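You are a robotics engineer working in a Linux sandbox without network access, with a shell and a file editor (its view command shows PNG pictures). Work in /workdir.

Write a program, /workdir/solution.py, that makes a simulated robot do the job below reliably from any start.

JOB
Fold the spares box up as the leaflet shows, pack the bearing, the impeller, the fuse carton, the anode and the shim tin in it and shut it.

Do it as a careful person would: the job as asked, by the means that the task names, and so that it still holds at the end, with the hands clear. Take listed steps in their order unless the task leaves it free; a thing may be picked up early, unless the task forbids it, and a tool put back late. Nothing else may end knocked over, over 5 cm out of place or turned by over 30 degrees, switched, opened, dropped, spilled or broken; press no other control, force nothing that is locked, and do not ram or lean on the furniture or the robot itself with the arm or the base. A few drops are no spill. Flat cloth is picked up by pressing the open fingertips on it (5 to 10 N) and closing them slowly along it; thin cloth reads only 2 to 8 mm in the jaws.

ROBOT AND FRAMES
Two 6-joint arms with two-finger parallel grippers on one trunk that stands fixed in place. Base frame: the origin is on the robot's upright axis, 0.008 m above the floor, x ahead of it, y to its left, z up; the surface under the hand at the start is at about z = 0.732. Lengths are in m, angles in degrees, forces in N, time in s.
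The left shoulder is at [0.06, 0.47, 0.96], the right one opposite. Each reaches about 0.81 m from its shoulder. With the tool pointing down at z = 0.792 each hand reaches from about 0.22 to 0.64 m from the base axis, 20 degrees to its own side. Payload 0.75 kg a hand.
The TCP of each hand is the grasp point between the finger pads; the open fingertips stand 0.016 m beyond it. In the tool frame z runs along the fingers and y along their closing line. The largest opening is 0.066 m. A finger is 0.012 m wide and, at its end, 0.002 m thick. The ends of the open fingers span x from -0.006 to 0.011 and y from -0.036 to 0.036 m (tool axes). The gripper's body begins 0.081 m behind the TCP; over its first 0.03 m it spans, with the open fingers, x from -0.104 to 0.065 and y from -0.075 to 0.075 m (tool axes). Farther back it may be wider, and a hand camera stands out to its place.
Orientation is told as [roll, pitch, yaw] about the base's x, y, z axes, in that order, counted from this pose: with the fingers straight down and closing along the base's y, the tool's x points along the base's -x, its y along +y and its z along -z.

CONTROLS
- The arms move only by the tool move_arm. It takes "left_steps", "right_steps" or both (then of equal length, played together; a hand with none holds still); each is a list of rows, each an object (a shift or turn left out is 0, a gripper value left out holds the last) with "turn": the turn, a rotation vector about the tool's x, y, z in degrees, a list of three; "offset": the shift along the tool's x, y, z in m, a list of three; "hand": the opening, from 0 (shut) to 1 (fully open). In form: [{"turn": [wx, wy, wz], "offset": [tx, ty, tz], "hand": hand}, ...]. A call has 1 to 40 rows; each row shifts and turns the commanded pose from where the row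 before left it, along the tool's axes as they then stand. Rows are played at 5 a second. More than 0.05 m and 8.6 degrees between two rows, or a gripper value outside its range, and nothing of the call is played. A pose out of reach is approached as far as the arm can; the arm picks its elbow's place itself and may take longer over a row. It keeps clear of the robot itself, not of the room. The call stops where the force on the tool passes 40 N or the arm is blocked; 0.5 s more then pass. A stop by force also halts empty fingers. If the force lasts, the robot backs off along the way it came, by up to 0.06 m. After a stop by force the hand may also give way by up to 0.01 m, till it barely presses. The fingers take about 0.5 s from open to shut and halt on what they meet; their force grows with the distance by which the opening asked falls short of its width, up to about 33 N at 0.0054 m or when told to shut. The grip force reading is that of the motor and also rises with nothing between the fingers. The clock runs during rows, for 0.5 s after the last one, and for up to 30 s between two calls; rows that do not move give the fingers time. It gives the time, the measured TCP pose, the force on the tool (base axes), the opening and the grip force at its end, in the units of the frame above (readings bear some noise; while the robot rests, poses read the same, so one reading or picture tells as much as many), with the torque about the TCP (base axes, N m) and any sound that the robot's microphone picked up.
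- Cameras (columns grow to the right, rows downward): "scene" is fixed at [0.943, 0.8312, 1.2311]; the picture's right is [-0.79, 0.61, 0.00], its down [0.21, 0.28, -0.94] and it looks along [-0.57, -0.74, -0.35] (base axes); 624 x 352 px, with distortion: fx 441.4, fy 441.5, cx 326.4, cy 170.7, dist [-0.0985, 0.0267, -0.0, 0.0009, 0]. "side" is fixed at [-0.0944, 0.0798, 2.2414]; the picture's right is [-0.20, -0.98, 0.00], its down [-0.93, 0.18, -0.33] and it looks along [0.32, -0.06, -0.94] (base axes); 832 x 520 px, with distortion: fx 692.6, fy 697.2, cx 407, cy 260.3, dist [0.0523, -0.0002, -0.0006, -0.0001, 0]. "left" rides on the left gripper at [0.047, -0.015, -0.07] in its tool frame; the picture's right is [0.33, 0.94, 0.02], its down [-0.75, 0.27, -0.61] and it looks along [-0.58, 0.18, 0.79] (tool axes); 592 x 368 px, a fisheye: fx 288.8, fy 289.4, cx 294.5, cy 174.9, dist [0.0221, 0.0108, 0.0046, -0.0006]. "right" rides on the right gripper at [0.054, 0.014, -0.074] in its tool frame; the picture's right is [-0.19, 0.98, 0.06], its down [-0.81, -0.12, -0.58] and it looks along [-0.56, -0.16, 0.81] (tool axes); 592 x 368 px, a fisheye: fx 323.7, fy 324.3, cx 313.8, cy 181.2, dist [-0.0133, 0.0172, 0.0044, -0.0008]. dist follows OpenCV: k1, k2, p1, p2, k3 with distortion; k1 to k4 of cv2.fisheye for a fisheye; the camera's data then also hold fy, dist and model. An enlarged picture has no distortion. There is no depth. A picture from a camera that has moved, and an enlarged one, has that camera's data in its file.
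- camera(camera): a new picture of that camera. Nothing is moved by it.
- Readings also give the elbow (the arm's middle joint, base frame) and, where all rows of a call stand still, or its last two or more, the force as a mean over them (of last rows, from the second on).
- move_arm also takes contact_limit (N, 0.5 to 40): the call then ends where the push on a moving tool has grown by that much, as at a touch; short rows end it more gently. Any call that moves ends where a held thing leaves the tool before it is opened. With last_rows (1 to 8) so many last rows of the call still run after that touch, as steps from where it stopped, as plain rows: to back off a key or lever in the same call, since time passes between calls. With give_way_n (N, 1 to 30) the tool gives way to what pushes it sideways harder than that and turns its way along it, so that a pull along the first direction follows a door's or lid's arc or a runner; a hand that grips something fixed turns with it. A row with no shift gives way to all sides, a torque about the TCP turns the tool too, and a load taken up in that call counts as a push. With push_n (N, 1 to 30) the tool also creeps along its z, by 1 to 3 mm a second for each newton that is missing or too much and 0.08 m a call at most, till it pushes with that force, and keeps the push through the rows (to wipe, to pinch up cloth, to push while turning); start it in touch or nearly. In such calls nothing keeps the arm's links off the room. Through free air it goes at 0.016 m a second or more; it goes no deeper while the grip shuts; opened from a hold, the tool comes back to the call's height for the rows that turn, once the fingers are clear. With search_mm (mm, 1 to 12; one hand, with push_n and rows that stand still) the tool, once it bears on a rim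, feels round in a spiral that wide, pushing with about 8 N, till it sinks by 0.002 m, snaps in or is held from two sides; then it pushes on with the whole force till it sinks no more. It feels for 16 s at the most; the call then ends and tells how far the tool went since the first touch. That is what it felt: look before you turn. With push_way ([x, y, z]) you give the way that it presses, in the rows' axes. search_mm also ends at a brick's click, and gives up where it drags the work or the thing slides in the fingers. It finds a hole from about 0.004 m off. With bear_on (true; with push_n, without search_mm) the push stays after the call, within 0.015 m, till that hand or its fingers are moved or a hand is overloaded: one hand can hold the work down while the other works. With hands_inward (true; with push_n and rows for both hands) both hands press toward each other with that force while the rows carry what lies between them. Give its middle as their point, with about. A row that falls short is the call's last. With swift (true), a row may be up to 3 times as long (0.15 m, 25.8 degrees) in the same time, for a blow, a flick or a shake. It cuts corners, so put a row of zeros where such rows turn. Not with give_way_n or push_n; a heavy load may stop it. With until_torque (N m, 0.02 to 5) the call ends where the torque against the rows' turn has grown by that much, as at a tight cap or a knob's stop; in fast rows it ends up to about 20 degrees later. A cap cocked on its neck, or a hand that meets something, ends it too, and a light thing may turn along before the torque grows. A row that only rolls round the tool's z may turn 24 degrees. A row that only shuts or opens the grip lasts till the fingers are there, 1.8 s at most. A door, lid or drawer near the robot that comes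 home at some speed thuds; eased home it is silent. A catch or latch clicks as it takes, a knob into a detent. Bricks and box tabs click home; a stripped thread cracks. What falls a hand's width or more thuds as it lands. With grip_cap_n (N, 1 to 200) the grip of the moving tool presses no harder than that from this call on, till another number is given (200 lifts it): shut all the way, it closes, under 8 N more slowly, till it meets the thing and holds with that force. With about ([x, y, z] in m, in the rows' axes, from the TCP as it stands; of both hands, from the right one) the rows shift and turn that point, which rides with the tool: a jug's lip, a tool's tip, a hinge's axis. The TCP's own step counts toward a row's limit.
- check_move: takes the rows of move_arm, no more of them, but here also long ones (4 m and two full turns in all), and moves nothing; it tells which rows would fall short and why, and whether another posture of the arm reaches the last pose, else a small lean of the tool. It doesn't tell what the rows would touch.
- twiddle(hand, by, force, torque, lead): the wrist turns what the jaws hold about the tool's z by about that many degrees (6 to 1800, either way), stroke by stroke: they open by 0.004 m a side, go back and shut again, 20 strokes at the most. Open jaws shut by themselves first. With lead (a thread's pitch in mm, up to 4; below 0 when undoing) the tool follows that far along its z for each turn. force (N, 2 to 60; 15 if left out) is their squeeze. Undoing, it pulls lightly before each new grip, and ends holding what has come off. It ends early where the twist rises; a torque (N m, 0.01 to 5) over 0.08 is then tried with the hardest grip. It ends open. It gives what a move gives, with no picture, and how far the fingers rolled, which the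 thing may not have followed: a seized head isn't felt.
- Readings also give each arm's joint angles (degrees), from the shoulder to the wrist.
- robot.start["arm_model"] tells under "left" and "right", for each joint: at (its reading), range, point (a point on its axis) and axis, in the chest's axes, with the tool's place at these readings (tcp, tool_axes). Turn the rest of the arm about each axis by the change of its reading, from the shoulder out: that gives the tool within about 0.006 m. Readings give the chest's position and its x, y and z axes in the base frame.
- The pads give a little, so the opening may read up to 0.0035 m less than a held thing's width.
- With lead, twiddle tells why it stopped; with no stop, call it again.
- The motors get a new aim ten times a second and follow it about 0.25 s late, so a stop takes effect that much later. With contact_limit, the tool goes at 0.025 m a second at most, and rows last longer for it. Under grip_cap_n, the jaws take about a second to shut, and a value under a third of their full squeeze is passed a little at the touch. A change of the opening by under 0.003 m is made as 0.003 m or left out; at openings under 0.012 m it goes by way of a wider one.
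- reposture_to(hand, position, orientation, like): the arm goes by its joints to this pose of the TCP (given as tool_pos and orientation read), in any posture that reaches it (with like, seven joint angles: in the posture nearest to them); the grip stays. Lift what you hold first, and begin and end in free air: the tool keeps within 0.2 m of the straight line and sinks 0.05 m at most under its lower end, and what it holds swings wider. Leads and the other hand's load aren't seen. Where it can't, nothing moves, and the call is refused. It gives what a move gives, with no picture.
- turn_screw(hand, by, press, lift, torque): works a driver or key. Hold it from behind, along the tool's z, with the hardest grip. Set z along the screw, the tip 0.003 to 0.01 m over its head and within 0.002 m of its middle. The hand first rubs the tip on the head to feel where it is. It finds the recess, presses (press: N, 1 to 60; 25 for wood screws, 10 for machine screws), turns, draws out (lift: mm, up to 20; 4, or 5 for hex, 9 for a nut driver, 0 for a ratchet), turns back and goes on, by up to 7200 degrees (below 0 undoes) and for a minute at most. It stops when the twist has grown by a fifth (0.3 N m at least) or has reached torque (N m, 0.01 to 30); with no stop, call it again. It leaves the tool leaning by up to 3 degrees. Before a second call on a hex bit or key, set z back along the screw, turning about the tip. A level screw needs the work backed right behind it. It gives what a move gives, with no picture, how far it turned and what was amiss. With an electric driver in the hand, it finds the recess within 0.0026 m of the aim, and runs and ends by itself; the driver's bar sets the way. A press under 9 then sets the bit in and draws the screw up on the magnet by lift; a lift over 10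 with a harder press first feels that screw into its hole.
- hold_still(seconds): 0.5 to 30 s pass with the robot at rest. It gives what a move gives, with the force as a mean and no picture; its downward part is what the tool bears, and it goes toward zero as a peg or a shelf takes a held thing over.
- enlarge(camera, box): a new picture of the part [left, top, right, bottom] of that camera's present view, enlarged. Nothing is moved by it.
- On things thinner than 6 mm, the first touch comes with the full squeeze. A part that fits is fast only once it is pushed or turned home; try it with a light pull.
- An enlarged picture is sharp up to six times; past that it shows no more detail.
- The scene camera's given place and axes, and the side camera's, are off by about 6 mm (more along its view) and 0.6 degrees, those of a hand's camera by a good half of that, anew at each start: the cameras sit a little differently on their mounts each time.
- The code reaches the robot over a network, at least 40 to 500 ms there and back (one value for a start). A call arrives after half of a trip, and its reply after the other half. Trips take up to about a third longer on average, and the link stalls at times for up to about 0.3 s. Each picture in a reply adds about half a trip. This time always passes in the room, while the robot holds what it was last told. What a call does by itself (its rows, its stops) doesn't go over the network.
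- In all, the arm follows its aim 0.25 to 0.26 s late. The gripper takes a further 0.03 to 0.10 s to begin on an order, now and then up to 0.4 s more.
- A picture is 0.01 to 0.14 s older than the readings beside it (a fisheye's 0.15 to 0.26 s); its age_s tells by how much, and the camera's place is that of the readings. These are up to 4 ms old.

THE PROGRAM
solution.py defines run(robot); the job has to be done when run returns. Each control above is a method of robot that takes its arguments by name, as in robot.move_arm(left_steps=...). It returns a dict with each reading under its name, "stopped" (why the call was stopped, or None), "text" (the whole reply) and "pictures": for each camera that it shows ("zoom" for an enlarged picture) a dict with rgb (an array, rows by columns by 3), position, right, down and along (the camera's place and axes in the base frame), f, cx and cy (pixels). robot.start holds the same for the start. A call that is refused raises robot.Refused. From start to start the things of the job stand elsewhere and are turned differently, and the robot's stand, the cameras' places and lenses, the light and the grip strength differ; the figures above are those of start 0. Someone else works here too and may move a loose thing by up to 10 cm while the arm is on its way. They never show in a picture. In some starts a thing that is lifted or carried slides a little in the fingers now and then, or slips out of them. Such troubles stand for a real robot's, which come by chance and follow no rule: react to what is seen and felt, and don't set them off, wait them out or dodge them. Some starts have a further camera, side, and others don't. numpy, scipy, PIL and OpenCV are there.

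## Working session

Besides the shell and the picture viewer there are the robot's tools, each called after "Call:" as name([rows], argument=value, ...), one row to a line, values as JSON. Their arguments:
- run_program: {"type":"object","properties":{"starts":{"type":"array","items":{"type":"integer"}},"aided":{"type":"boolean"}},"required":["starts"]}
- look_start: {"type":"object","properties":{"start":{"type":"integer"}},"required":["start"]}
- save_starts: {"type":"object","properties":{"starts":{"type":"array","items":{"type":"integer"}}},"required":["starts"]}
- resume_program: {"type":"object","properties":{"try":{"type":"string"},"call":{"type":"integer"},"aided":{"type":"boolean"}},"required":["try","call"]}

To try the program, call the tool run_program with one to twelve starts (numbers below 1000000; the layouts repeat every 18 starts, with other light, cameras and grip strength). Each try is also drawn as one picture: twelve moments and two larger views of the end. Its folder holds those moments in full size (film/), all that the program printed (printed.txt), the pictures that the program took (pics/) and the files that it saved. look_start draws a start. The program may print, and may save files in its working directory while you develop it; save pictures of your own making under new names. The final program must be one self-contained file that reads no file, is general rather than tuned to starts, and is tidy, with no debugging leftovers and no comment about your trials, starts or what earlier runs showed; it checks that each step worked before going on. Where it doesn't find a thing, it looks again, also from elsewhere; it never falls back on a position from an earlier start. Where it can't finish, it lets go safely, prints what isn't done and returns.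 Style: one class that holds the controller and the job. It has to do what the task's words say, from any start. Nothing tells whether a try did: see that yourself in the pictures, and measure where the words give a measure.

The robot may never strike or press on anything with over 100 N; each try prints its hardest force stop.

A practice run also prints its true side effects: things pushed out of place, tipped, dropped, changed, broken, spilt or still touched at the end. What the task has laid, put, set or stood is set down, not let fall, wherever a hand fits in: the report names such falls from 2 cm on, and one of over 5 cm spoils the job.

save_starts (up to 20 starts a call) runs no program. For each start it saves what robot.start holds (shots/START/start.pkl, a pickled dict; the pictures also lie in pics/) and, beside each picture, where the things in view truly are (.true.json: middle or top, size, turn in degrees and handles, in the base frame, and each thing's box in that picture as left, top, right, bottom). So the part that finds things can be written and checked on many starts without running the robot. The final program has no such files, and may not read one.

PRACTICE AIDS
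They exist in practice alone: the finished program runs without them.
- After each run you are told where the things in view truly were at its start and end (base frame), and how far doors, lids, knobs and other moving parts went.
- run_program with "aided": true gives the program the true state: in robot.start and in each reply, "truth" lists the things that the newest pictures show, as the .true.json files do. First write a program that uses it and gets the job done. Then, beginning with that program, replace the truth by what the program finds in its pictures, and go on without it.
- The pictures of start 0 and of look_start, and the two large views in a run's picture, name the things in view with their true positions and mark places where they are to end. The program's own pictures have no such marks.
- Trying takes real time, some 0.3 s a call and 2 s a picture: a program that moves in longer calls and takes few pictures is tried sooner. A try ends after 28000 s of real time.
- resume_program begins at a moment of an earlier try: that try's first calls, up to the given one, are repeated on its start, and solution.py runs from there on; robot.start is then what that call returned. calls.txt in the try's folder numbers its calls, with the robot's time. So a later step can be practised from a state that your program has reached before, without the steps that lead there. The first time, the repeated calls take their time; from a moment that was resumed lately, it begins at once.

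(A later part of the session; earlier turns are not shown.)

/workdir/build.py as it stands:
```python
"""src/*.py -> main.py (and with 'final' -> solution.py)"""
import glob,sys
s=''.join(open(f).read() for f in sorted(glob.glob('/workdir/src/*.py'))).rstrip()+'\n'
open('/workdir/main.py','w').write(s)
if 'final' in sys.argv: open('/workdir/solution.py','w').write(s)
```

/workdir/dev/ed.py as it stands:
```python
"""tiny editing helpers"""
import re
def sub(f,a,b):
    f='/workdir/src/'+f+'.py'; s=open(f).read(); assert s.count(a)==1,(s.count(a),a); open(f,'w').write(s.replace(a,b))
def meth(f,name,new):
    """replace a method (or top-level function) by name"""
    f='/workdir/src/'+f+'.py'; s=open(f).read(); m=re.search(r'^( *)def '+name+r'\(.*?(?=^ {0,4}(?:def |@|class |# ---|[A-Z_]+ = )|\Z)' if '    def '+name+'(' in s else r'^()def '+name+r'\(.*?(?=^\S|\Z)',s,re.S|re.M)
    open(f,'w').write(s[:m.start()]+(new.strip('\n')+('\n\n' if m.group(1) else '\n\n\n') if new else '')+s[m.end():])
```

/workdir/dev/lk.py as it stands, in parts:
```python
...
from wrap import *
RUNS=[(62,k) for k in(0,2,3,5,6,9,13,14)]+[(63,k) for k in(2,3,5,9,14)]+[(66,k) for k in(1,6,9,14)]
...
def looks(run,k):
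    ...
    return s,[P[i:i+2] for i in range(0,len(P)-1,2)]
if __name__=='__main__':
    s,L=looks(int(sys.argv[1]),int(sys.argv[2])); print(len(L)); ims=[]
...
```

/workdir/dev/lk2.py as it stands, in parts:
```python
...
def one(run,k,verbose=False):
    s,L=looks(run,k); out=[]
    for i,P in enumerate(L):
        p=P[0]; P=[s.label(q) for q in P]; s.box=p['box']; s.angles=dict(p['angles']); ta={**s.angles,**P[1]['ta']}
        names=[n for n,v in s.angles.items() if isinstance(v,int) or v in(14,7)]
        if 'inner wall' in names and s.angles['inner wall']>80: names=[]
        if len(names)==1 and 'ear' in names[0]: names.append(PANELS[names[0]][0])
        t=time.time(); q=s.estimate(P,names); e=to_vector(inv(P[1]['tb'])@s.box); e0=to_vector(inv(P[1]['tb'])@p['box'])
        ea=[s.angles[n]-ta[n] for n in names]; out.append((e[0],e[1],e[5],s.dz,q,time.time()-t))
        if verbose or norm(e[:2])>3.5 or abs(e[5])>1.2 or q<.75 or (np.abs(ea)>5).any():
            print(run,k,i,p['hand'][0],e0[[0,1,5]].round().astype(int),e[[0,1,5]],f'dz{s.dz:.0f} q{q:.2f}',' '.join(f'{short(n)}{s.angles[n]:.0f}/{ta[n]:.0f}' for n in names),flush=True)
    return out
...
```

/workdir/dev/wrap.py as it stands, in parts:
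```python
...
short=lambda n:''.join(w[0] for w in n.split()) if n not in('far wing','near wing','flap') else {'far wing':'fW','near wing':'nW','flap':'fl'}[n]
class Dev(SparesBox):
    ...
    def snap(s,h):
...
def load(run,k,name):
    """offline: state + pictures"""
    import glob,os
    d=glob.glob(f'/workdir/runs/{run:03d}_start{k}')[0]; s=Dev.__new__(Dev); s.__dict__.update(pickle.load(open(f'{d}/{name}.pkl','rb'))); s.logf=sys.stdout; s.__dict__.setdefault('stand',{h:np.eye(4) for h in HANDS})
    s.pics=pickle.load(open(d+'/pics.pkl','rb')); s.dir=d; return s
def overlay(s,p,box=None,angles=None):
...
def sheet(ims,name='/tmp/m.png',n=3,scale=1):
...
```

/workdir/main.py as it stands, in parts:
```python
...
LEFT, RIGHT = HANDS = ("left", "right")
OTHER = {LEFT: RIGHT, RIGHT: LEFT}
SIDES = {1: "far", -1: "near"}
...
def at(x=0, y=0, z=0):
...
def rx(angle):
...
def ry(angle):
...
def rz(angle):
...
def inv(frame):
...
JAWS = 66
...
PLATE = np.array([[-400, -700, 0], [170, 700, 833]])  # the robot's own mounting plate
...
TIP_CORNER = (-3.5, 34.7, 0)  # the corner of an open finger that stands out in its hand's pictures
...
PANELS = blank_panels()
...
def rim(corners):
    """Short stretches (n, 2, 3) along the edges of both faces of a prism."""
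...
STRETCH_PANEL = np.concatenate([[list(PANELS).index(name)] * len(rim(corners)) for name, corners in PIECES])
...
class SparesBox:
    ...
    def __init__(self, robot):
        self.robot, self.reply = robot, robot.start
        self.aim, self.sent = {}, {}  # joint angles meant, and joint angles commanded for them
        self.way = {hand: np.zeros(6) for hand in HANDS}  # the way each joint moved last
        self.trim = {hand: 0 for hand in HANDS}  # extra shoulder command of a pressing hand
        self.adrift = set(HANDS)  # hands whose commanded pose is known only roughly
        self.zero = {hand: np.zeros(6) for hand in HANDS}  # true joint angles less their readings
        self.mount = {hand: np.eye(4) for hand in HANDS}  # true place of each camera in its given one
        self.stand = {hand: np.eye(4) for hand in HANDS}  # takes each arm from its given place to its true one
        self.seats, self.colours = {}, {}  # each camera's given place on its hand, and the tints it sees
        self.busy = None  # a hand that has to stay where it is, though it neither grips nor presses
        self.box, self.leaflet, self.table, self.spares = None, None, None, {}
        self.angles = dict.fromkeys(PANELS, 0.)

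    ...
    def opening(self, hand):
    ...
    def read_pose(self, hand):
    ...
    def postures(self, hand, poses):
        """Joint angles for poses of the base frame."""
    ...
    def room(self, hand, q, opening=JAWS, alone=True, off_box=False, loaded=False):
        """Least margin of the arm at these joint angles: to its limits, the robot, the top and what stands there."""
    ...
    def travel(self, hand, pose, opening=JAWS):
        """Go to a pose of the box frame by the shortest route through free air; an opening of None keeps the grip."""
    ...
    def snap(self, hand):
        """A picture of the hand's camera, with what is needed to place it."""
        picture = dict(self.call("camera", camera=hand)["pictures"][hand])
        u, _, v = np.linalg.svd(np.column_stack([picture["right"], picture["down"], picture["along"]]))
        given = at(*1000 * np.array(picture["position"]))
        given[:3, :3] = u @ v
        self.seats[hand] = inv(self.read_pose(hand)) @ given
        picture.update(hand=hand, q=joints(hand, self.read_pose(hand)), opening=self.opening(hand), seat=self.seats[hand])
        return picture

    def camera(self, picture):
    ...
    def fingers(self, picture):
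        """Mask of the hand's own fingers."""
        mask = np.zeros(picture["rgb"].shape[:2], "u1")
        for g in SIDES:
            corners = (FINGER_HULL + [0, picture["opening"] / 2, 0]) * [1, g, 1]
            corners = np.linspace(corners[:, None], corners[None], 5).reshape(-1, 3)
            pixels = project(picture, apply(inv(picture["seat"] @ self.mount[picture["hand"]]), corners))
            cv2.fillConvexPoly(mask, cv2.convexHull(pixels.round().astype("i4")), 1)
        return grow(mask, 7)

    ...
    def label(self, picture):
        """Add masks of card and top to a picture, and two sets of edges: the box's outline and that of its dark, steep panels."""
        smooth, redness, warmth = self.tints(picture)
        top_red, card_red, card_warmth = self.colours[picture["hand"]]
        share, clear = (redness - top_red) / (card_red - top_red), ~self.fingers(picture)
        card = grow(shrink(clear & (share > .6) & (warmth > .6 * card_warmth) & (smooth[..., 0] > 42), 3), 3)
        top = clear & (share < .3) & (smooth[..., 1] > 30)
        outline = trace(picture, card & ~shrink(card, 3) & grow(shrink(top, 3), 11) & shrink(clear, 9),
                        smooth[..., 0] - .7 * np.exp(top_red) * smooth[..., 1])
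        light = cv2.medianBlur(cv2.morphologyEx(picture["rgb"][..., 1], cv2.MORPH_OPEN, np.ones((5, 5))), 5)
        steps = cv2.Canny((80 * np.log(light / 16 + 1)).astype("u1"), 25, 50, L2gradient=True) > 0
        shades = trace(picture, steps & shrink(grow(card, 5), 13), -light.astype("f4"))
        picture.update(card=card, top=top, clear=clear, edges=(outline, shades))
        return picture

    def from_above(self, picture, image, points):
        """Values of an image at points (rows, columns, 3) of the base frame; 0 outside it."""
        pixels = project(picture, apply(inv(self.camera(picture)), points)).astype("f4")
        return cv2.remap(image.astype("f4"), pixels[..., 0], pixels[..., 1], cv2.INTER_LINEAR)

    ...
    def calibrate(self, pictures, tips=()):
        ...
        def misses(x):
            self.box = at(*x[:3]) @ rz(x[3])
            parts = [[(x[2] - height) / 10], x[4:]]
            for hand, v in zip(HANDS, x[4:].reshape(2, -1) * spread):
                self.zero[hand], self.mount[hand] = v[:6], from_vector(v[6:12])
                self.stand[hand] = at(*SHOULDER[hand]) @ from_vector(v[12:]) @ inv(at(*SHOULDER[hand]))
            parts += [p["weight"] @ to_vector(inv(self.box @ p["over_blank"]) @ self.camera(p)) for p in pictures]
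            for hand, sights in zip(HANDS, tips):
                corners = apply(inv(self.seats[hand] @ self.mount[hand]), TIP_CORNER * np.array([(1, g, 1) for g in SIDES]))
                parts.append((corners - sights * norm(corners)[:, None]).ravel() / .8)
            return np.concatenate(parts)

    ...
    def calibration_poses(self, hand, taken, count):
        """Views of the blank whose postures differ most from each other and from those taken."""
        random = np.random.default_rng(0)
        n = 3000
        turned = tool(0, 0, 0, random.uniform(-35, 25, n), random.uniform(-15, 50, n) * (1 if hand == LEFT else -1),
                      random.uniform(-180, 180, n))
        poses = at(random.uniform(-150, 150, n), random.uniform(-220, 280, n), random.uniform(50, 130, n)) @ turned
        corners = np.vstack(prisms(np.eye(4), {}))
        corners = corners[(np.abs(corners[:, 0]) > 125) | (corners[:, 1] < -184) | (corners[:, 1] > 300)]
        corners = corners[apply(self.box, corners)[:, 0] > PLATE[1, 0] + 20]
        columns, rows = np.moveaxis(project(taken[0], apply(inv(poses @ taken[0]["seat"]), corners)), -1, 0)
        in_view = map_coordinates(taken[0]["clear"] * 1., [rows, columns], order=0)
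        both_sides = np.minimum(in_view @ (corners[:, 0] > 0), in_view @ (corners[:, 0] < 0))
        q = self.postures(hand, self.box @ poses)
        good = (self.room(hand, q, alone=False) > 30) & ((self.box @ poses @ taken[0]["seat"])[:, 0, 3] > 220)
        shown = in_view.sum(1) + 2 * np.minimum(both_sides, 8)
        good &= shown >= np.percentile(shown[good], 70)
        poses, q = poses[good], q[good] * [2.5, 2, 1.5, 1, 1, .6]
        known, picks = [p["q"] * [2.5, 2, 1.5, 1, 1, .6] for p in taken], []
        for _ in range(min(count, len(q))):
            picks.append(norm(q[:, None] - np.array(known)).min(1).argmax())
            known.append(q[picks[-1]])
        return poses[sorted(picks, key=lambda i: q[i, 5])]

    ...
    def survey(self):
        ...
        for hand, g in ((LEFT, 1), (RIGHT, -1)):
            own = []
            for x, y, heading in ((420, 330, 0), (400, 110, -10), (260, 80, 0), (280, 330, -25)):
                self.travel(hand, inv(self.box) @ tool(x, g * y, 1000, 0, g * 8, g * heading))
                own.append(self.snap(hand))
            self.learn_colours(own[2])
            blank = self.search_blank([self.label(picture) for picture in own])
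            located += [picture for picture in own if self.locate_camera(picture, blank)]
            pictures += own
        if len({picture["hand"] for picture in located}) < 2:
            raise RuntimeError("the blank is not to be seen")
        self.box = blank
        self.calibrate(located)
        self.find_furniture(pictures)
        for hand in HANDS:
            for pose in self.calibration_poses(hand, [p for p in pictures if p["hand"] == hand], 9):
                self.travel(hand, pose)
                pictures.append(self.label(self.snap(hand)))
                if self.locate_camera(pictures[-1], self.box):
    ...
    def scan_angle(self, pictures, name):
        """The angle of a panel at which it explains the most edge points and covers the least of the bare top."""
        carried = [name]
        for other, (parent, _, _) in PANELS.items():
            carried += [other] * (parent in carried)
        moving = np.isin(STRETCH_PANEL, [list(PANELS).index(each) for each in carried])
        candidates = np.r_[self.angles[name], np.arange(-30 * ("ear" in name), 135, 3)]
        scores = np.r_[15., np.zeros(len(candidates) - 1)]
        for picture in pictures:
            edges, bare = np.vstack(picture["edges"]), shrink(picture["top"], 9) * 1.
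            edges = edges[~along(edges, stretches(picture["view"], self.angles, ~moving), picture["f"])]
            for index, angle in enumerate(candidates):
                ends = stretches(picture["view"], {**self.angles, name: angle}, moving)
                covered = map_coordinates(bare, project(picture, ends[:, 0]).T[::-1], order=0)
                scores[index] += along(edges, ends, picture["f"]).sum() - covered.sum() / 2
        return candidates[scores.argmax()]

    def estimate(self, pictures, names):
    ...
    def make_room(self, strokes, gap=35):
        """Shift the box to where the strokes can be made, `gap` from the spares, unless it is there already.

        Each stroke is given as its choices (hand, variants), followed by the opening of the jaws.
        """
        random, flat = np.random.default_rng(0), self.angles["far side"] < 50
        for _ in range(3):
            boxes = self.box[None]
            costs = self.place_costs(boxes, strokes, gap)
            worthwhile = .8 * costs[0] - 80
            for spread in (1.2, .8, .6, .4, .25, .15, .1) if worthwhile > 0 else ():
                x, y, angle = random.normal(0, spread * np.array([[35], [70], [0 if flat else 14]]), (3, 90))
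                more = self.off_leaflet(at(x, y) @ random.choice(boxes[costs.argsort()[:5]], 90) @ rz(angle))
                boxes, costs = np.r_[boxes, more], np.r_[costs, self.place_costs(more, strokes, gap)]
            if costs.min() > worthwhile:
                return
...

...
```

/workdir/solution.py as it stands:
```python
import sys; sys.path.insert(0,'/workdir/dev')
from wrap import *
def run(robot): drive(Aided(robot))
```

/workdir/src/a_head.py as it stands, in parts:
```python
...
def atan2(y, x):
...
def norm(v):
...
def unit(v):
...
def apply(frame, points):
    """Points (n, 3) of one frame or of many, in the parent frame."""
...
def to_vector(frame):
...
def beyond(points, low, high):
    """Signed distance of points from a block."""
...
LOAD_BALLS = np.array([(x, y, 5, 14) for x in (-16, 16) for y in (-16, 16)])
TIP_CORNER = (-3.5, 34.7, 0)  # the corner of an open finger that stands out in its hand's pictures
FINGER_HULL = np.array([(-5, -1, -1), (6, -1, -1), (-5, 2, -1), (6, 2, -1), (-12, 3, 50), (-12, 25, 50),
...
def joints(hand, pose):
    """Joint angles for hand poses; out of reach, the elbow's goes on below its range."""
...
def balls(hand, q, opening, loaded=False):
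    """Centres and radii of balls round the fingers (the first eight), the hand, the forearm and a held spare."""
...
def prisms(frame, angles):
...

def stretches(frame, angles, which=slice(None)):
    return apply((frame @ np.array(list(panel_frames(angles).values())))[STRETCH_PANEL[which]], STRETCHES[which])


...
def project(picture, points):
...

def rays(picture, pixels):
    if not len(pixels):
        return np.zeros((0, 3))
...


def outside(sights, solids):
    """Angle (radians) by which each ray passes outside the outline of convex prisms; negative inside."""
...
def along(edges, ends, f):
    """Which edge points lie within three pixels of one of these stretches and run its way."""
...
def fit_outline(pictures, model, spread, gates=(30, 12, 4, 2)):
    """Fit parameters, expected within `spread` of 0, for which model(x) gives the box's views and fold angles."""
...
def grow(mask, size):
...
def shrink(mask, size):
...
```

```bash
cd /workdir/dev; cat > e_.py <<'EOF'
from ed import *
sub('a_head','''

def stretches(frame''','''TAB_SLOTS = np.vstack([rim(np.array([(g * x, y, z) for z in (-1.5, 1.5) for x, y in
                                     ((35, -77), (72, -77), (72, -72.5), (35, -72.5))])) for g in SIDES])


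def stretches(frame''')
sub('d_look','''            edges = edges[~along(edges, stretches(picture["view"], self.angles, ~moving), picture["f"])]''',
'''            fixed = np.vstack([stretches(picture["view"], self.angles, ~moving), apply(picture["view"], TAB_SLOTS)])
            edges = edges[~along(edges, fixed, picture["f"])]''')
sub('c_see','grow(shrink(top, 3), 11)','grow(shrink(top, 9), 17)')
EOF
python3 e_.py; cd ..; python3 build.py; cd dev; sed -i "s/if isinstance(v,int) or v in(14,7)\]/if n!='base' and v and (isinstance(v,int) or v in(14,7))]/" lk2.py; (OMP_NUM_THREADS=1 python3 lk2.py 0 > /tmp/a.txt 2>&1 &  OMP_NUM_THREADS=1 python3 lk2.py 1 > /tmp/b.txt 2>&1; wait); cat /tmp/a.txt /tmp/b.txt
```

```text
62 0 5 l [-4 -1  1] [-1.1  1.2  0. ] dz-1 q0.49 ns81/78 b1/0
62 0 10 r [0 2 0] [-0.1 -1.2 -0. ] dz0 q0.61 fw40/40 wt19/16
62 0 11 r [ 2 -3  3] [-0.9  1.   0.1] dz-1 q0.26 
62 0 12 r [ 2 -2  1] [-0.5 -0.7 -0. ] dz-0 q0.73 
62 3 0 l [1 0 0] [0.5 0.1 0. ] dz-0 q0.66 
62 3 1 l [7 0 0] [-0.2 -0.5  0.1] dz-0 q0.65 fs19/19
62 3 2 l [1 0 0] [0.6 1.  0.1] dz0 q0.68 fs80/79
62 3 3 l [2 0 0] [ 0.5 -0.6 -0.1] dz0 q0.61 
62 3 4 l [3 1 0] [ 1.1  0.1 -0.1] dz1 q0.63 ns0/0 b0/0
62 3 5 l [0 0 0] [ 0.9  0.5 -0.1] dz0 q0.56 ns0/0 b0/0
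62 3 6 l [-2  1  0] [ 1.   0.6 -0.2] dz0 q0.71 ns22/21 b0/0
62 3 7 r [-4  2 -1] [ 0.9 -0.8 -0.2] dz-0 q0.61 ns79/81 b0/0
62 3 8 l [2 1 0] [ 0.5 -0.5  0. ] dz0 q0.59 
62 3 11 r [-3 -4  0] [ 0.6 -0.4 -0.1] dz-0 q0.79 wt14/6
62 3 13 r [-2 -2  0] [-0.3 -0.8 -0.2] dz-1 q0.79 wt17/7
62 3 14 r [0 1 0] [0.4 1.4 0.2] dz-1 q0.88 fw33/38 wt17/9
62 3 15 r [-1 -1  1] [-0.  -0.2  0.1] dz0 q0.49 
62 6 4 r [-5  1 -1] [ 0.9 -1.4  0.1] dz1 q0.60 ns82/84 b-0/0
62 6 7 r [0 0 0] [ 0.9 -0.  -0.1] dz-0 q0.72 nfe59/60 ns81/80
62 6 8 r [-2 -7  0] [ 0.6 -1.1 -0.1] dz-0 q0.71 wt13/9
62 6 9 r [-1  3  0] [ 0.5 -0.4 -0. ] dz0 q0.75 fw1/3 wt30/24
62 6 11 r [0 2 0] [ 0.1 -0.4 -0.1] dz0 q0.73 fw2/4 wt30/24
62 13 5 r [-3  2 -1] [ 0.4 -0.2  0. ] dz-0 q0.44 ns83/83 b1/0
62 13 6 r [3 2 1] [-0.4  0.5  0.4] dz0 q0.74 
62 13 17 r [1 1 0] [0.1 0.9 0.2] dz-0 q0.67 fw33/39 wt28/17
62 13 18 r [1 0 0] [ 0.5 -9.6 -0.2] dz-0 q0.34 
63 2 0 l [-1 -3  0] [0.1 0.2 0.1] dz-0 q0.53 
63 2 1 l [4 1 0] [-0.1 -0.4 -0. ] dz-0 q0.72 fs17/17
63 2 5 l [0 1 0] [ 0.4 -0.1 -0.1] dz0 q0.57 
63 2 8 r [-1 -3  0] [ 0.4 -0.7 -0.1] dz-1 q0.90 wt-2/4 iw7/-1
63 2 9 r [-1 -2  0] [ 0.3 -0.9 -0.2] dz-1 q0.91 wt2/7 iw7/-1
63 2 10 r [-1 -1  0] [ 0.4 -0.8 -0.2] dz-1 q0.92 wt4/9 iw7/-1
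63 2 11 r [-1 -2  0] [ 0.3 -0.9 -0.2] dz-1 q0.92 wt5/11 iw8/-1
63 2 12 r [0 1 0] [-0.1 -0.9 -0.1] dz-0 q0.89 fw39/42 wt23/14
63 2 13 r [ 3 19 -1] [-0.8 13.6  0.1] dz-1 q0.16 
63 2 14 r [ -2 -52   0] [  0.1 -41.3  -0.1] dz0 q0.34 
63 5 0 r [-2 -7  0] [ 0.2 -1.2  0. ] dz0 q0.63 
63 5 1 r [-3  2  0] [-0.1 -0.4  0.1] dz-0 q0.58 fs-0/0
63 5 2 r [3 1 0] [-0.5 -0.3  0.1] dz-0 q0.61 fs22/22
63 5 5 r [-4 -1  0] [ 0.2 -1.4  0.2] dz0 q0.60 ns13/13 b-0/0
63 5 7 r [-1  5 -1] [-0.5 -0.1 -0.1] dz-1 q0.52 ffe96/97 fs75/75
63 5 9 r [0 5 0] [ 0.7 -1.9 -0.1] dz-1 q0.67 nfe103/103 ns77/77
63 5 10 r [-1 -4  0] [ 0.1 -1.2 -0.1] dz-1 q0.74 wt2/6 iw3/-1
63 5 11 r [ 0 -1  0] [ 0.4 -1.2 -0.2] dz-1 q0.78 wt6/10 iw4/-1
63 5 13 r [0 0 0] [-0.3 -0.6 -0.3] dz-1 q0.49 
63 5 14 r [ 0 -2  0] [ 0.3 -1.   0. ] dz-1 q0.72 wt7/11 iw5/-1
63 5 15 r [0 2 0] [-0.  -0.2 -0.2] dz-0 q0.71 fw38/39 wt25/21
63 5 16 r [ 0 18 -1] [ 0.2 14.5  0.3] dz1 q0.06 
63 5 17 r [ -3 -52   1] [  0.6 -41.4   0.9] dz-0 q0.33 
63 5 18 r [0 0 0] [-0.1 -1.9  0.1] dz-1 q0.52 
63 14 17 r [-4  2 -1] [ 0.5 -1.   0.2] dz-0 q0.75 ns81/83 nfe-21/-22 nbe-23/-22
63 14 23 r [-1 -1  0] [ 0.3 -1.2  0.2] dz-1 q0.92 wt6/10 iw5/-1
63 14 24 r [1 3 0] [ 0.9 -0.7  0.3] dz-1 q0.77 fw29/39 wt38/19
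63 14 25 r [-2  4 -1] [0.3 4.7 0.5] dz1 q0.30 
63 14 26 r [ -2 -30   0] [  1.4 -21.8   0.4] dz1 q0.56 
66 6 11 r [ 1 -6 -1] [ 0.2 -1.   0.2] dz-1 q0.72 wt6/8 iw6/-1
66 6 12 r [  1 -10  -2] [ 0.  -0.8  0.2] dz-0 q0.69 wt4/8 iw6/-0
66 6 13 r [-1 -4  0] [ 0.3 -0.9 -0.2] dz-1 q0.68 wt11/12 iw6/0
66 6 14 r [ 0 -1  0] [-0.1 -0.8 -0. ] dz0 q0.65 fw33/34 wt24/18
66 6 15 r [-27   9 -22] [-5.7  4.2 -2.2] dz-3 q0.31 
66 6 16 r [ -1  21 -15] [-0.2 33.5 -0. ] dz0 q0.47 
66 14 1 r [10  1  1] [-3.3 -1.4  0.6] dz-0 q0.87 fs19/18
66 14 5 r [-2 -2  0] [ 1.  -1.5  0.2] dz-0 q0.73 ns80/83 nfe-21/-21 nbe-22/-21
66 14 11 r [ 0 -2  0] [ 0.6 -1.2  0.3] dz-1 q0.83 fw30/40 wt36/16
66 14 15 l [-2  4  1] [-2.  -5.  -0.1] dz5 q0.47 fbe95/98 fs89/91
66 14 16 l [-1  4  0] [-0.6 -1.9  0.4] dz2 q0.61 nbe97/98 ns90/90
163 [ 0.1 -0.8  0.1 -0.3  0.8  0.3] [0.8 5.8 0.2 0.7 0.2 0.1]
62 2 0 l [ 3  2 -1] [ 0.2  0.2 -0.1] dz-0 q0.62 
62 2 1 l [3 0 0] [-0.1 -0.2 -0.1] dz-0 q0.67 fs16/16
62 2 2 l [ 0 -2 -1] [ 0.4  0.8 -0.2] dz0 q0.72 fs80/79
62 2 3 l [1 0 0] [ 0.4 -0.4 -0.3] dz-0 q0.66 ns-0/0 b-0/0
62 2 5 l [-9  1  0] [ 0.9 -0.5 -0.2] dz-0 q0.63 ns18/17 b-0/0
62 2 6 r [-4  3 -1] [ 0.4 -0.5 -0. ] dz1 q0.54 ns80/81 b0/0
62 2 7 l [1 2 0] [ 0.1 -0.3 -0.2] dz0 q0.63 
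62 2 11 r [0 1 0] [-0.  -1.1 -0.3] dz1 q0.88 fw40/41 wt20/13
62 2 12 r [ 1 -2  0] [-0.2 -3.1 -0.6] dz1 q0.42 
62 5 0 r [-2 -8  0] [ 0.3 -1.2  0. ] dz-0 q0.67 
62 5 1 r [9 1 0] [-0.5 -0.1  0. ] dz-1 q0.55 fs22/20
62 5 2 r [2 1 0] [ 0.2 -0.9 -0. ] dz0 q0.67 fs81/79
62 5 3 r [ 0 -1  0] [-0.5 -0.5  0. ] dz0 q0.65 
62 5 4 r [-4 -1  0] [ 0.  -0.8  0.2] dz-0 q0.64 ns22/21 b-0/0
62 5 5 r [-29   0  -3] [ 0.5 -1.5  0.1] dz-0 q0.33 
62 5 6 r [-12   4   3] [ 0.  -0.6  0.1] dz0 q0.55 
62 9 7 r [-35   4  -7] [-30.5   6.2  -8.8] dz-0 q0.21 
62 9 8 r [-1  2  0] [ 0.9 -2.5  0.4] dz1 q0.37 ns82/87 b-1/0
62 9 12 r [-2 -3 -1] [-0.  -1.1  0.3] dz-1 q0.88 wt15/5
62 9 14 r [-3 -6 -1] [ 0.3 -1.8  0.2] dz-1 q0.83 wt21/7
62 9 15 r [-1  1  0] [-1.2 -1.5  0.3] dz1 q0.87 fw2/5 wt16/6
62 9 20 r [-1  2  0] [-0.9 -1.8  0.1] dz-0 q0.89 fw4/6 wt13/7
63 3 0 l [-1  6  0] [-0.1 -0.6  0.2] dz1 q0.53 
63 3 1 l [4 0 0] [-0.6 -0.2 -0.1] dz-0 q0.66 fs20/20
63 3 6 l [1 0 0] [-0.  -0.2 -0.2] dz1 q0.49 
63 3 11 r [-2  3  0] [ 0.4 -0.2  0.2] dz-1 q0.85 fw39/41 wt22/16
63 3 12 r [-2  2 -1] [0.1 1.4 0. ] dz0 q0.15 
63 3 13 r [-12 -50  -1] [  0.5 -38.5   0.1] dz-1 q0.41 
63 9 8 r [-7  3 -1] [-0.4 -0.1  0.4] dz0 q0.75 ns78/78 nfe-8/-9 nbe-9/-9
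63 9 12 r [-2 -1  0] [ 0.3 -0.2  0.2] dz-1 q0.93 wt5/9 iw6/-1
63 9 13 r [0 1 0] [ 0.8 -0.   0.5] dz-1 q0.92 fw39/41 wt24/18
63 9 14 r [-1  5  0] [-5.7  9.5 -3.5] dz-2 q0.24 
63 9 15 r [ -9 -45  -1] [  2.3 -29.4  -0.7] dz-0 q0.53 
63 9 16 r [ 2  5 -1] [ 1.9  4.2 -1.4] dz-2 q0.94 
66 1 6 r [-6 -1 -1] [ 0.6 -1.1  0.5] dz0 q0.59 ns79/80 nfe-12/-13 nbe-13/-13
66 1 10 r [-1 -5  0] [ 0.6 -0.8  0.3] dz-1 q0.94 wt-3/0 iw6/-0
66 1 12 r [-1 -3  0] [ 0.4 -0.7  0.4] dz-1 q0.94 wt4/7 iw6/0
66 1 13 r [-1 -3  0] [ 0.6 -0.6  0.2] dz-1 q0.93 wt10/13 iw7/1
66 1 19 r [1 3 0] [ 0.1 -0.3  0.4] dz0 q0.61 
66 1 20 r [1 4 0] [-0.2 -0.4  0.3] dz0 q0.75 
66 9 6 r [-9  1 -1] [ 0.2 -0.4  0.2] dz-0 q0.74 ns75/76 nfe-0/-1 nbe-1/-1
66 9 10 r [-1  0  0] [ 1.1 -0.8  0.2] dz-2 q0.92 wt9/15 iw7/-1
66 9 11 r [0 1 0] [ 0.5 -1.   0.4] dz-1 q0.90 fw30/40 wt38/18
66 9 15 l [-2  6  0] [-1.8 -0.1 -0.2] dz7 q0.71 fbe102/102 fs89/90
66 9 18 r [0 3 0] [ 0.5 -0.8  0.5] dz-0 q0.73 
130 [-0.1 -1.   0.1 -0.2  0.8  0.3] [2.8 4.4 0.9 0.9 0.2 0.1]
```

```bash
cd /workdir/dev; cat > lk3.py <<'EOF'
from lk import *
ims=[]
for a in sys.argv[1:]:
    run,k,i=map(int,a.split(',')); s,L=looks(run,k); P=[s.label(q) for q in L[i]]; p=P[0]; s.box=p['box']; s.angles=dict(p['angles'])
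    names=p.get('names') or [n for n,v in s.angles.items() if n!='base' and v and (isinstance(v,int) or v in(14,7))]
    print(a,round(s.estimate(P,names),2),[round(s.angles[n]) for n in names])
    for p in P:
        p['rgb']=(p['rgb']*np.where(p['top'][...,None],[.6,1,1.0],1)).astype('u1'); ims.append(overlay(s,p,s.camera(p)@p['view']))
sheet(ims,n=4,scale=.8)
EOF
python3 lk3.py 63,5,7 66,9,11 66,9,15 63,5,18 66,14,15 62,13,5
```

```text
63,5,7 0.51 [96]
66,9,11 0.9 [30, 38]
66,9,15 0.73 [103]
63,5,18 0.52 []
66,14,15 0.5 [95]
62,13,5 0.34 [81]
```

View /tmp/m.png

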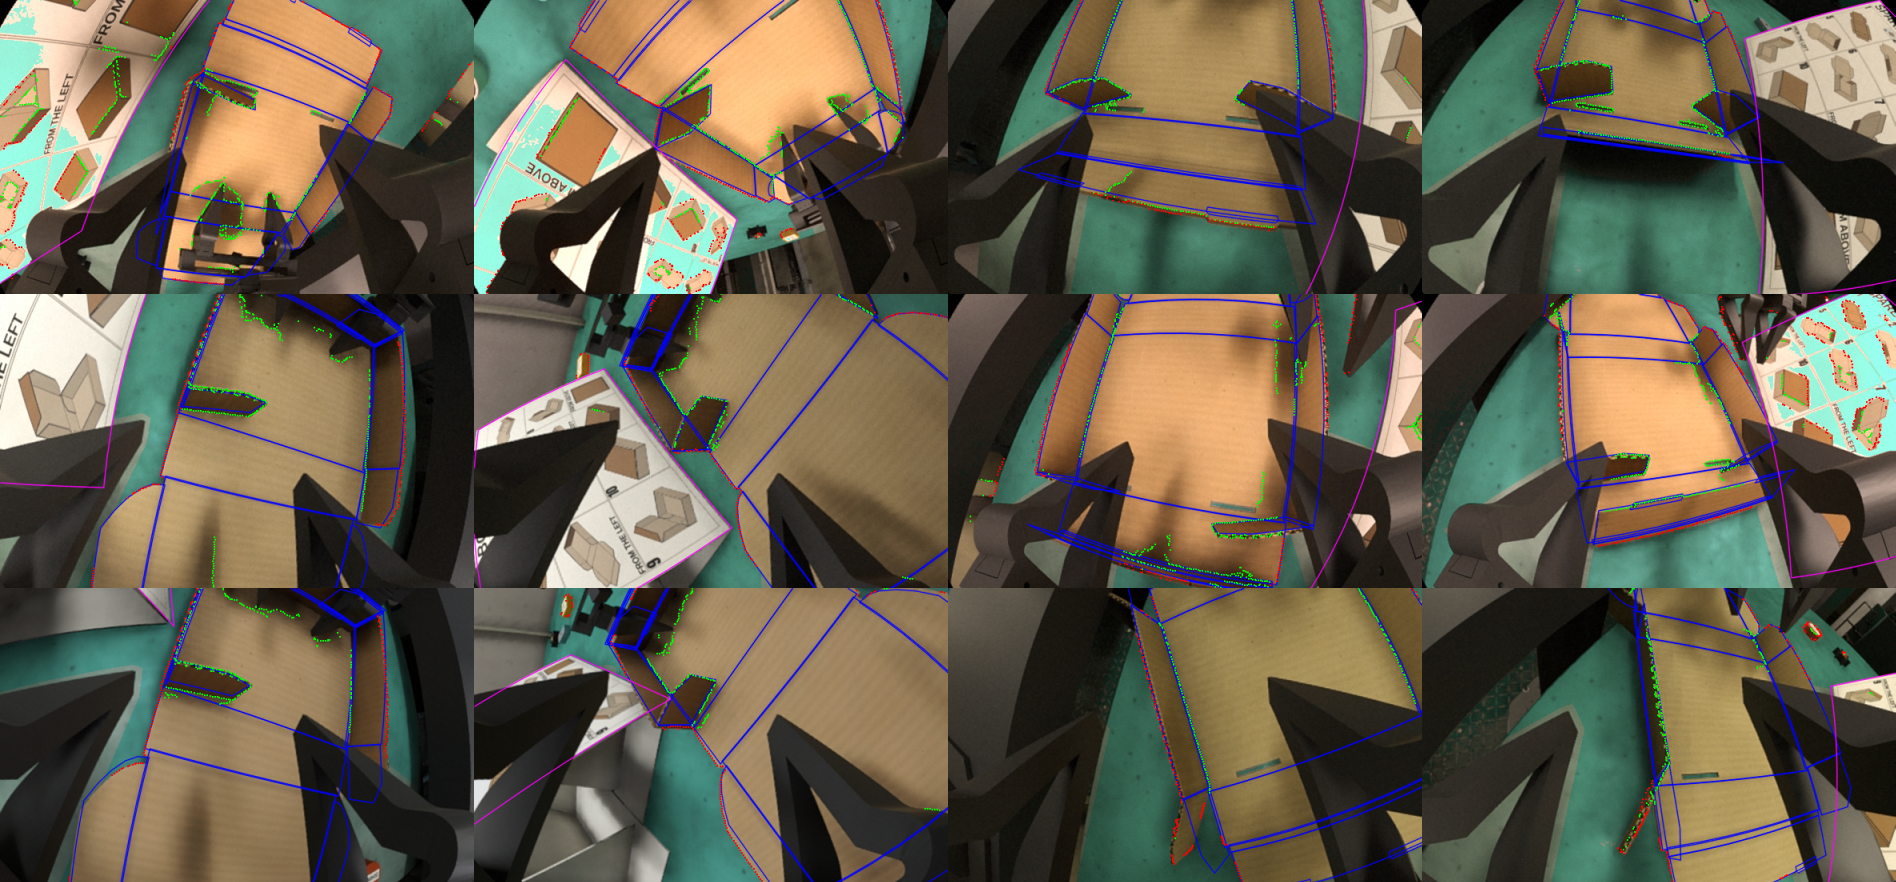

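```bash
cd /workdir/dev; cat > ../src/d_look.py <<'EOF'
    def view(self, hand, points, direction, distance):
        """A picture of points of the box frame, from as near that direction as the arm easily gets."""
        count, direction = 900, unit(np.array(direction, float))
        back = unit(direction + self.random.normal(0, .2, (count, 3)))
        target = np.mean(points, 0)
        cameras = (at(*(target + distance * self.random.uniform(.9, 1.2, (count, 1)) * back).T)
                   @ rz(atan2(back[:, 1], back[:, 0])) @ ry(180 + np.degrees(np.arccos(back[:, 2])))
                   @ rz(self.random.uniform(-180, 180, count)) @ rx(self.random.uniform(-16, -4, count)))
        poses = cameras @ inv(self.lenses[hand]["seat"])
        q = self.postures(hand, self.box @ poses)
        margin = np.minimum(self.room(hand, q, alone=False, off_box=True), poses[:, 2, 3] - 25)
        others, sizes = balls(OTHER[hand], self.aim[OTHER[hand]], JAWS)
        sightline = apply(self.box, np.linspace(target, cameras[:, :3, 3], 9, axis=1))
        hidden = np.minimum((norm(sightline[:, :, None] - others) - sizes).min(2), beyond(sightline, *PLATE)).min(1) < 15
        shown = sample(self.lenses[hand], self.lenses[hand]["clear"], apply(inv(cameras), points)).mean(1)
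        costs = (3 * np.maximum(25 - margin, 0) + 60 * norm(back - direction) + 40 * hidden - 90 * shown
                 + .08 * norm(q - self.aim[hand]))
        self.travel(hand, poses[costs.argmin()])
        return self.label(self.snap(hand))

    def fit_box(self, pictures, names, gates):
        """Fit the box's place and these fold angles to pictures; gives the share of the outline that then matches."""
        box, angles, cameras = self.box, self.angles, [self.camera(picture) for picture in pictures]

        def model(x):
            place, changes, errors = np.split(x, [5, 5 + len(names)])
            self.box = box @ at(*place[:2]) @ rz(place[2])
            self.angles = {**angles, **{name: angles[name] + change for name, change in zip(names, changes)}}
            for picture, camera, error in zip(pictures, cameras, errors.reshape(-1, 3)):
                picture["view"] = inv(at(*error) @ camera) @ self.box @ at(z=place[3]) @ rx(place[4])
            return [picture["view"] for picture in pictures], self.angles

        spread = np.r_[8, 8, 3, .4, .1, [2 if name == "wall top" else 4 for name in names], [.2] * 3 * len(pictures)]
        model(fit_outline(pictures, model, spread, gates)[0])
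        misses = np.concatenate([p["f"] * outside(p["edges"][0][:, 0], prisms(p["view"], self.angles)) for p in pictures])
        return np.sum(np.abs(misses) < 4) / (len(misses) + 20)

    def scan_angle(self, pictures, name):
        """The angle of a panel at which it explains the most edge points and covers the least of the bare top."""
        carried = [name]
        for other, (parent, _, _) in PANELS.items():
            carried += [other] * (parent in carried)
        moving = np.isin(STRETCH_PANEL, [list(PANELS).index(each) for each in carried])
        candidates = np.r_[self.angles[name], np.arange(-30 * name.endswith(" ear"), 135, 3)]
        scores = np.r_[25., np.zeros(len(candidates) - 1)]
        for picture in pictures:
            edges, bare = np.vstack(picture["edges"]), shrink(picture["top"], 9)
            fixed = np.vstack([stretches(picture["view"], self.angles, ~moving), apply(picture["view"], TAB_SLOTS)])
            edges = edges[~along(edges, fixed, picture["f"])]
            for index, angle in enumerate(candidates):
                ends = stretches(picture["view"], {**self.angles, name: angle}, moving)
                scores[index] += along(edges, ends, picture["f"]).sum() - sample(picture, bare, ends[:, 0]).sum() / 2
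        return candidates[scores.argmax()]

    def estimate(self, pictures, expected):
        """The box's state that best explains pictures, sought from the expected one, the last one and, at need, others."""
        box, before, fits = self.box, self.angles, []
        for trial in range(40):
            x, y, angle = (trial > 1) * self.random.normal(0, [45, 45, 10])
            self.box, self.angles = box @ at(x, y) @ rz(angle), before if trial % 2 else {**before, **expected}
            self.fit_box(pictures, expected, (40, 14, 5))
            for name in expected:
                self.angles[name] = self.scan_angle(pictures, name)
            fits.append((self.fit_box(pictures, expected, (10, 4, 2)) - .03 * min(trial, 2), self.box, self.angles))
            if fits[-1][0] > .88 - .01 * trial:
                break
        _, self.box, self.angles = max(fits, key=lambda fit: fit[0])
        return self.fit_box(pictures, expected, (2,))

    def look(self, hand, expected=None):
        """Find the box anew, with the angles of the panels that are expected to have changed; gives the pictures."""
        expected, own = expected or {}, 1 if hand == LEFT else -1
        box, before, pictures = self.box, self.angles, []
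        points = stretches(np.eye(4), {**before, **expected})[:, 0]
        points = np.vstack([points[::40], *[points[STRETCH_PANEL == list(PANELS).index(name)][::2]
                                            for name in list(expected)[:1]]])
        for distance, directions in ((240, ((.45, 0), (-.6, .25), (-.1, .9))), (330, ((0, .1), (-.4, .6)))):
            pictures += [self.view(hand, points, (x, own * y, 1), distance) for x, y in directions]
            if self.estimate(pictures, expected) > .6:
                return pictures
            self.box, self.angles = box, before
        raise RuntimeError("the box's outline does not match")

EOF
cat > e_.py <<'EOF'
from ed import *
sub('a_head','def rays(','''def sample(picture, image, points):
    """Values of an image at points of its camera's frame; 0 outside it."""
    columns, rows = np.moveaxis(project(picture, points), -1, 0)
    return map_coordinates(image.astype("f4"), [rows, columns], order=1)


def rays(''')
meth('c_see','from_above','''
    def from_above(self, picture, image, points):
        return sample(picture, image, apply(inv(self.camera(picture)), points))
''')
sub('c_see','''        self.seats[hand] = inv(self.read_pose(hand)) @ given
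        picture.update(hand=hand, q=joints(hand, self.read_pose(hand)), opening=self.opening(hand), seat=self.seats[hand])
''','''        pose = self.read_pose(hand)
        picture.update(hand=hand, q=joints(hand, pose), opening=self.opening(hand), seat=inv(pose) @ given)
''')
sub('c_see','apply(inv(self.seats[hand] @ self.mount[hand]), TIP_CORNER * np.array([(1, g, 1) for g in SIDES]))','apply(inv(self.lenses[hand]["seat"] @ self.mount[hand]), TIP_CORNERS)')
sub('c_see','''        for g in SIDES:
            tip, inner = project(first, apply(inv(first["seat"]), np.array([TIP_CORNER, (12, 38, 5)]) * [1, g, 1]))''','''        for g, corner in zip(SIDES, TIP_CORNERS):
            tip, inner = project(first, apply(inv(first["seat"]), [corner, (12, 38 * g, 5)]))''')
sub('a_head','''TIP_CORNER = (-3.5, 34.7, 0)  # the corner of an open finger that stands out in its hand's pictures''','''TIP_CORNERS = [(-3.5, 34.7 * g, 0) for g in SIDES]  # the corners of the open fingers that stand out in their pictures''')
sub('c_see','''            pictures += own
''','''            pictures += own
            self.lenses[hand] = own[0]
''')
sub('b_motion','''self.seats, self.colours = {}, {}  # each camera's given place on its hand, and the tints it sees''','''self.lenses, self.colours = {}, {}  # a sample picture of each camera, and the tints it sees
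        self.random = np.random.default_rng(0)''')
sub('c_see','''        random = np.random.default_rng(0)
        n = 3000
''','''        random, n = self.random, 3000
''')
sub('c_see','''        columns, rows = np.moveaxis(project(taken[0], apply(inv(poses @ taken[0]["seat"]), corners)), -1, 0)
        in_view = map_coordinates(taken[0]["clear"] * 1., [rows, columns], order=0)
''','''        in_view = sample(taken[0], taken[0]["clear"], apply(inv(poses @ taken[0]["seat"]), corners))
''')
sub('e_job','random, flat = np.random.default_rng(0), self.angles','random, flat = self.random, self.angles')
sub('c_see','''        top = clear & (share < .3) & (smooth[..., 1] > 30)
''','''        _, parts, sizes, _ = cv2.connectedComponentsWithStats(card.astype("u1"))
        card &= sizes[parts, cv2.CC_STAT_AREA] > min(3500, card.sum() / 4)
        top = clear & (share < .3) & (smooth[..., 1] > 30) & (smooth[..., 0] < 240)
''')
EOF
python3 e_.py; cd ..; python3 build.py; cd dev; python3 - <<'EOF'
s=open('wrap.py').read()
s=s.replace("s.pics=pickle.load(open(d+'/pics.pkl','rb')); s.dir=d; return s","s.pics=pickle.load(open(d+'/pics.pkl','rb')); s.dir=d; s.random=np.random.default_rng(0); s.lenses={h:s.label(next(p for p in s.pics if p['hand']==h)) for h in HANDS if any(p['hand']==h for p in s.pics)}; return s")
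open('wrap.py','w').write(s)
s=open('lk.py').read()
s=s.replace("if __name__","""def setup(s,L,i):
    P=[s.label(q) for q in L[i]]; p=P[0]; s.box=p['box']; s.angles=dict(p['angles'])
    names=[n for n,v in s.angles.items() if n!='base' and v and (isinstance(v,int) or v in(14,7))]
    if len(names)==1 and names[0].endswith(' ear'): names.append(PANELS[names[0]][0])
    if len(names)==1 and names[0].endswith('side'): names+=[n for n in PANELS if PANELS[n][0]==names[0]]
    exp={n:s.angles[n] for n in names}
    if i: s.angles.update(L[i-1][1]['ta'])
    exp.update({n:s.angles[n] for n,v in P[1]['ta'].items() if n not in exp and abs(v-s.angles[n])>6})
    return P,exp
if __name__""")
open('lk.py','w').write(s)
EOF
cat > lk2.py <<'EOF'
from lk import *
def one(run,k,verbose=False):
    s,L=looks(run,k); out=[]
    for i in range(len(L)):
        P,exp=setup(s,L,i); ta={**s.angles,**P[1]['ta']}
        t=time.time(); q=s.estimate(P,exp); e=to_vector(inv(P[1]['tb'])@s.box)
        ea=norm(stretches(np.eye(4),s.angles)-stretches(np.eye(4),ta)).max(); out.append((e[0],e[1],e[5],q,time.time()-t))
        if verbose or norm(e[:2])>3.5 or abs(e[5])>1.2 or q<.75 or ea>7:
            print(f'{run},{k},{i}',e[[0,1,5]].round().astype(int),f'q{q:.2f}',' '.join(f'{short(n)}{s.angles[n]:.0f}/{ta[n]:.0f}' for n in exp if abs(s.angles[n]-ta[n])>4),flush=True)
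    return out
if __name__=='__main__':
    if len(sys.argv)>2: o=one(int(sys.argv[1]),int(sys.argv[2]),True)
    else: o=sum([one(*r) for r in RUNS[int(sys.argv[1])::2]],[])
    o=np.array(o); print(len(o),o.mean(0).round(2),o.std(0).round(2))
EOF
sed -i "s/P=\[s.label(q) for q in L\[i\]\].*/P,names=setup(s,L,i)/; /names=p.get/d" lk3.py
export OMP_NUM_THREADS=1;(python3 lk2.py 0 > /tmp/a.txt 2>&1 &  python3 lk2.py 1 > /tmp/b.txt 2>&1; wait); cat /tmp/a.txt /tmp/b.txt | tail -50
```

```text
62,0,5 [0 1 0] q0.60 nfe-3/-9
62,3,3 [1 0 0] q0.71 
62,3,4 [1 0 0] q0.71 
62,3,5 [1 1 0] q0.61 
62,3,8 [0 0 0] q0.69 
62,3,14 [ 1 -1  0] q0.89 fw30/38 wt25/9 fs63/68
62,13,5 [1 0 0] q0.79 nbe-1/-33
62,13,19 [0 0 0] q0.88 
63,2,0 [0 0 0] q0.59 
63,2,13 [ 0 -1  0] q0.93 wt77/53 iw29/56 ffe98/87
63,2,14 [ 0 -3  0] q0.79 fw9/16 wt119/42
63,5,16 [0 3 0] q0.88 wt48/52 iw94/58 ffe104/88 fw46/52
63,14,25 [1 0 1] q0.92 wt102/56 iw1/54 ffe102/88 nfe102/89
66,6,15 [0 0 0] q0.82 wt22/46 iw147/13
66,14,1 [-3 -1  1] q0.93 
66,14,12 [1 0 0] q0.93 wt15/80 iw91/99
66,14,15 [-2 -5  0] q0.54 
66,14,16 [-1 -2  0] q0.76 
163 [ 0.2 -0.6  0.1  0.9  1.8] [0.6 0.8 0.2 0.1 3. ]
62,2,0 [0 0 0] q0.70 
62,2,5 [1 0 0] q0.73 
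62,2,7 [ 0 -1  0] q0.73 
62,2,11 [0 2 0] q0.83 fw30/41 wt31/13 nfe63/68 fs63/68
62,2,13 [ 1 -3  0] q0.87 fw31/15
62,5,6 [ 0 -1  0] q0.70 
62,14,2 [1 0 0] q0.93 fbe3/-7
63,3,0 [0 0 0] q0.67 
63,3,6 [0 0 0] q0.69 
63,3,12 [ 0 -1  0] q0.93 wt95/55 iw8/54 ffe104/88 nfe98/88
63,3,13 [ 1 -5  0] q0.82 iw105/43 fw31/18
63,9,14 [ 0 -1  0] q0.93 wt102/53 iw1/55 ffe105/88 nfe98/88
63,9,15 [  2 -29  -1] q0.83 iw78/43 nfe87/80 fw79/18
63,9,16 [ 2  4 -1] q0.94 
66,1,6 [ 1 -1  0] q0.71 
66,1,15 [0 2 0] q0.93 iw94/99 nfe86/90
66,1,16 [0 1 0] q0.89 iw84/90 wt80/90
66,1,18 [-1 -4  0] q0.86 
66,1,19 [0 0 1] q0.76 
66,9,11 [ 0 -1  0] q0.91 fw32/40 wt35/18
66,9,13 [0 0 0] q0.90 wt79/90
66,9,15 [-1 -1  0] q0.83 
66,9,16 [ 1 -1  1] q0.81 
66,9,17 [ 1 -1  0] q0.94 
66,9,18 [ 0 -1  0] q0.84 
130 [ 0.2 -0.8  0.2  0.9  1.6] [0.6 2.7 0.3 0.1 2.6]
```

```bash
cd /workdir/dev; python3 lk3.py 63,2,0 62,3,5 66,14,15 62,0,5
```

```text
63,2,0 0.59 []
62,3,5 0.61 [0, 1, 0]
66,14,15 0.55 [95, 90]
62,0,5 0.6 [77, -3, -8]
```

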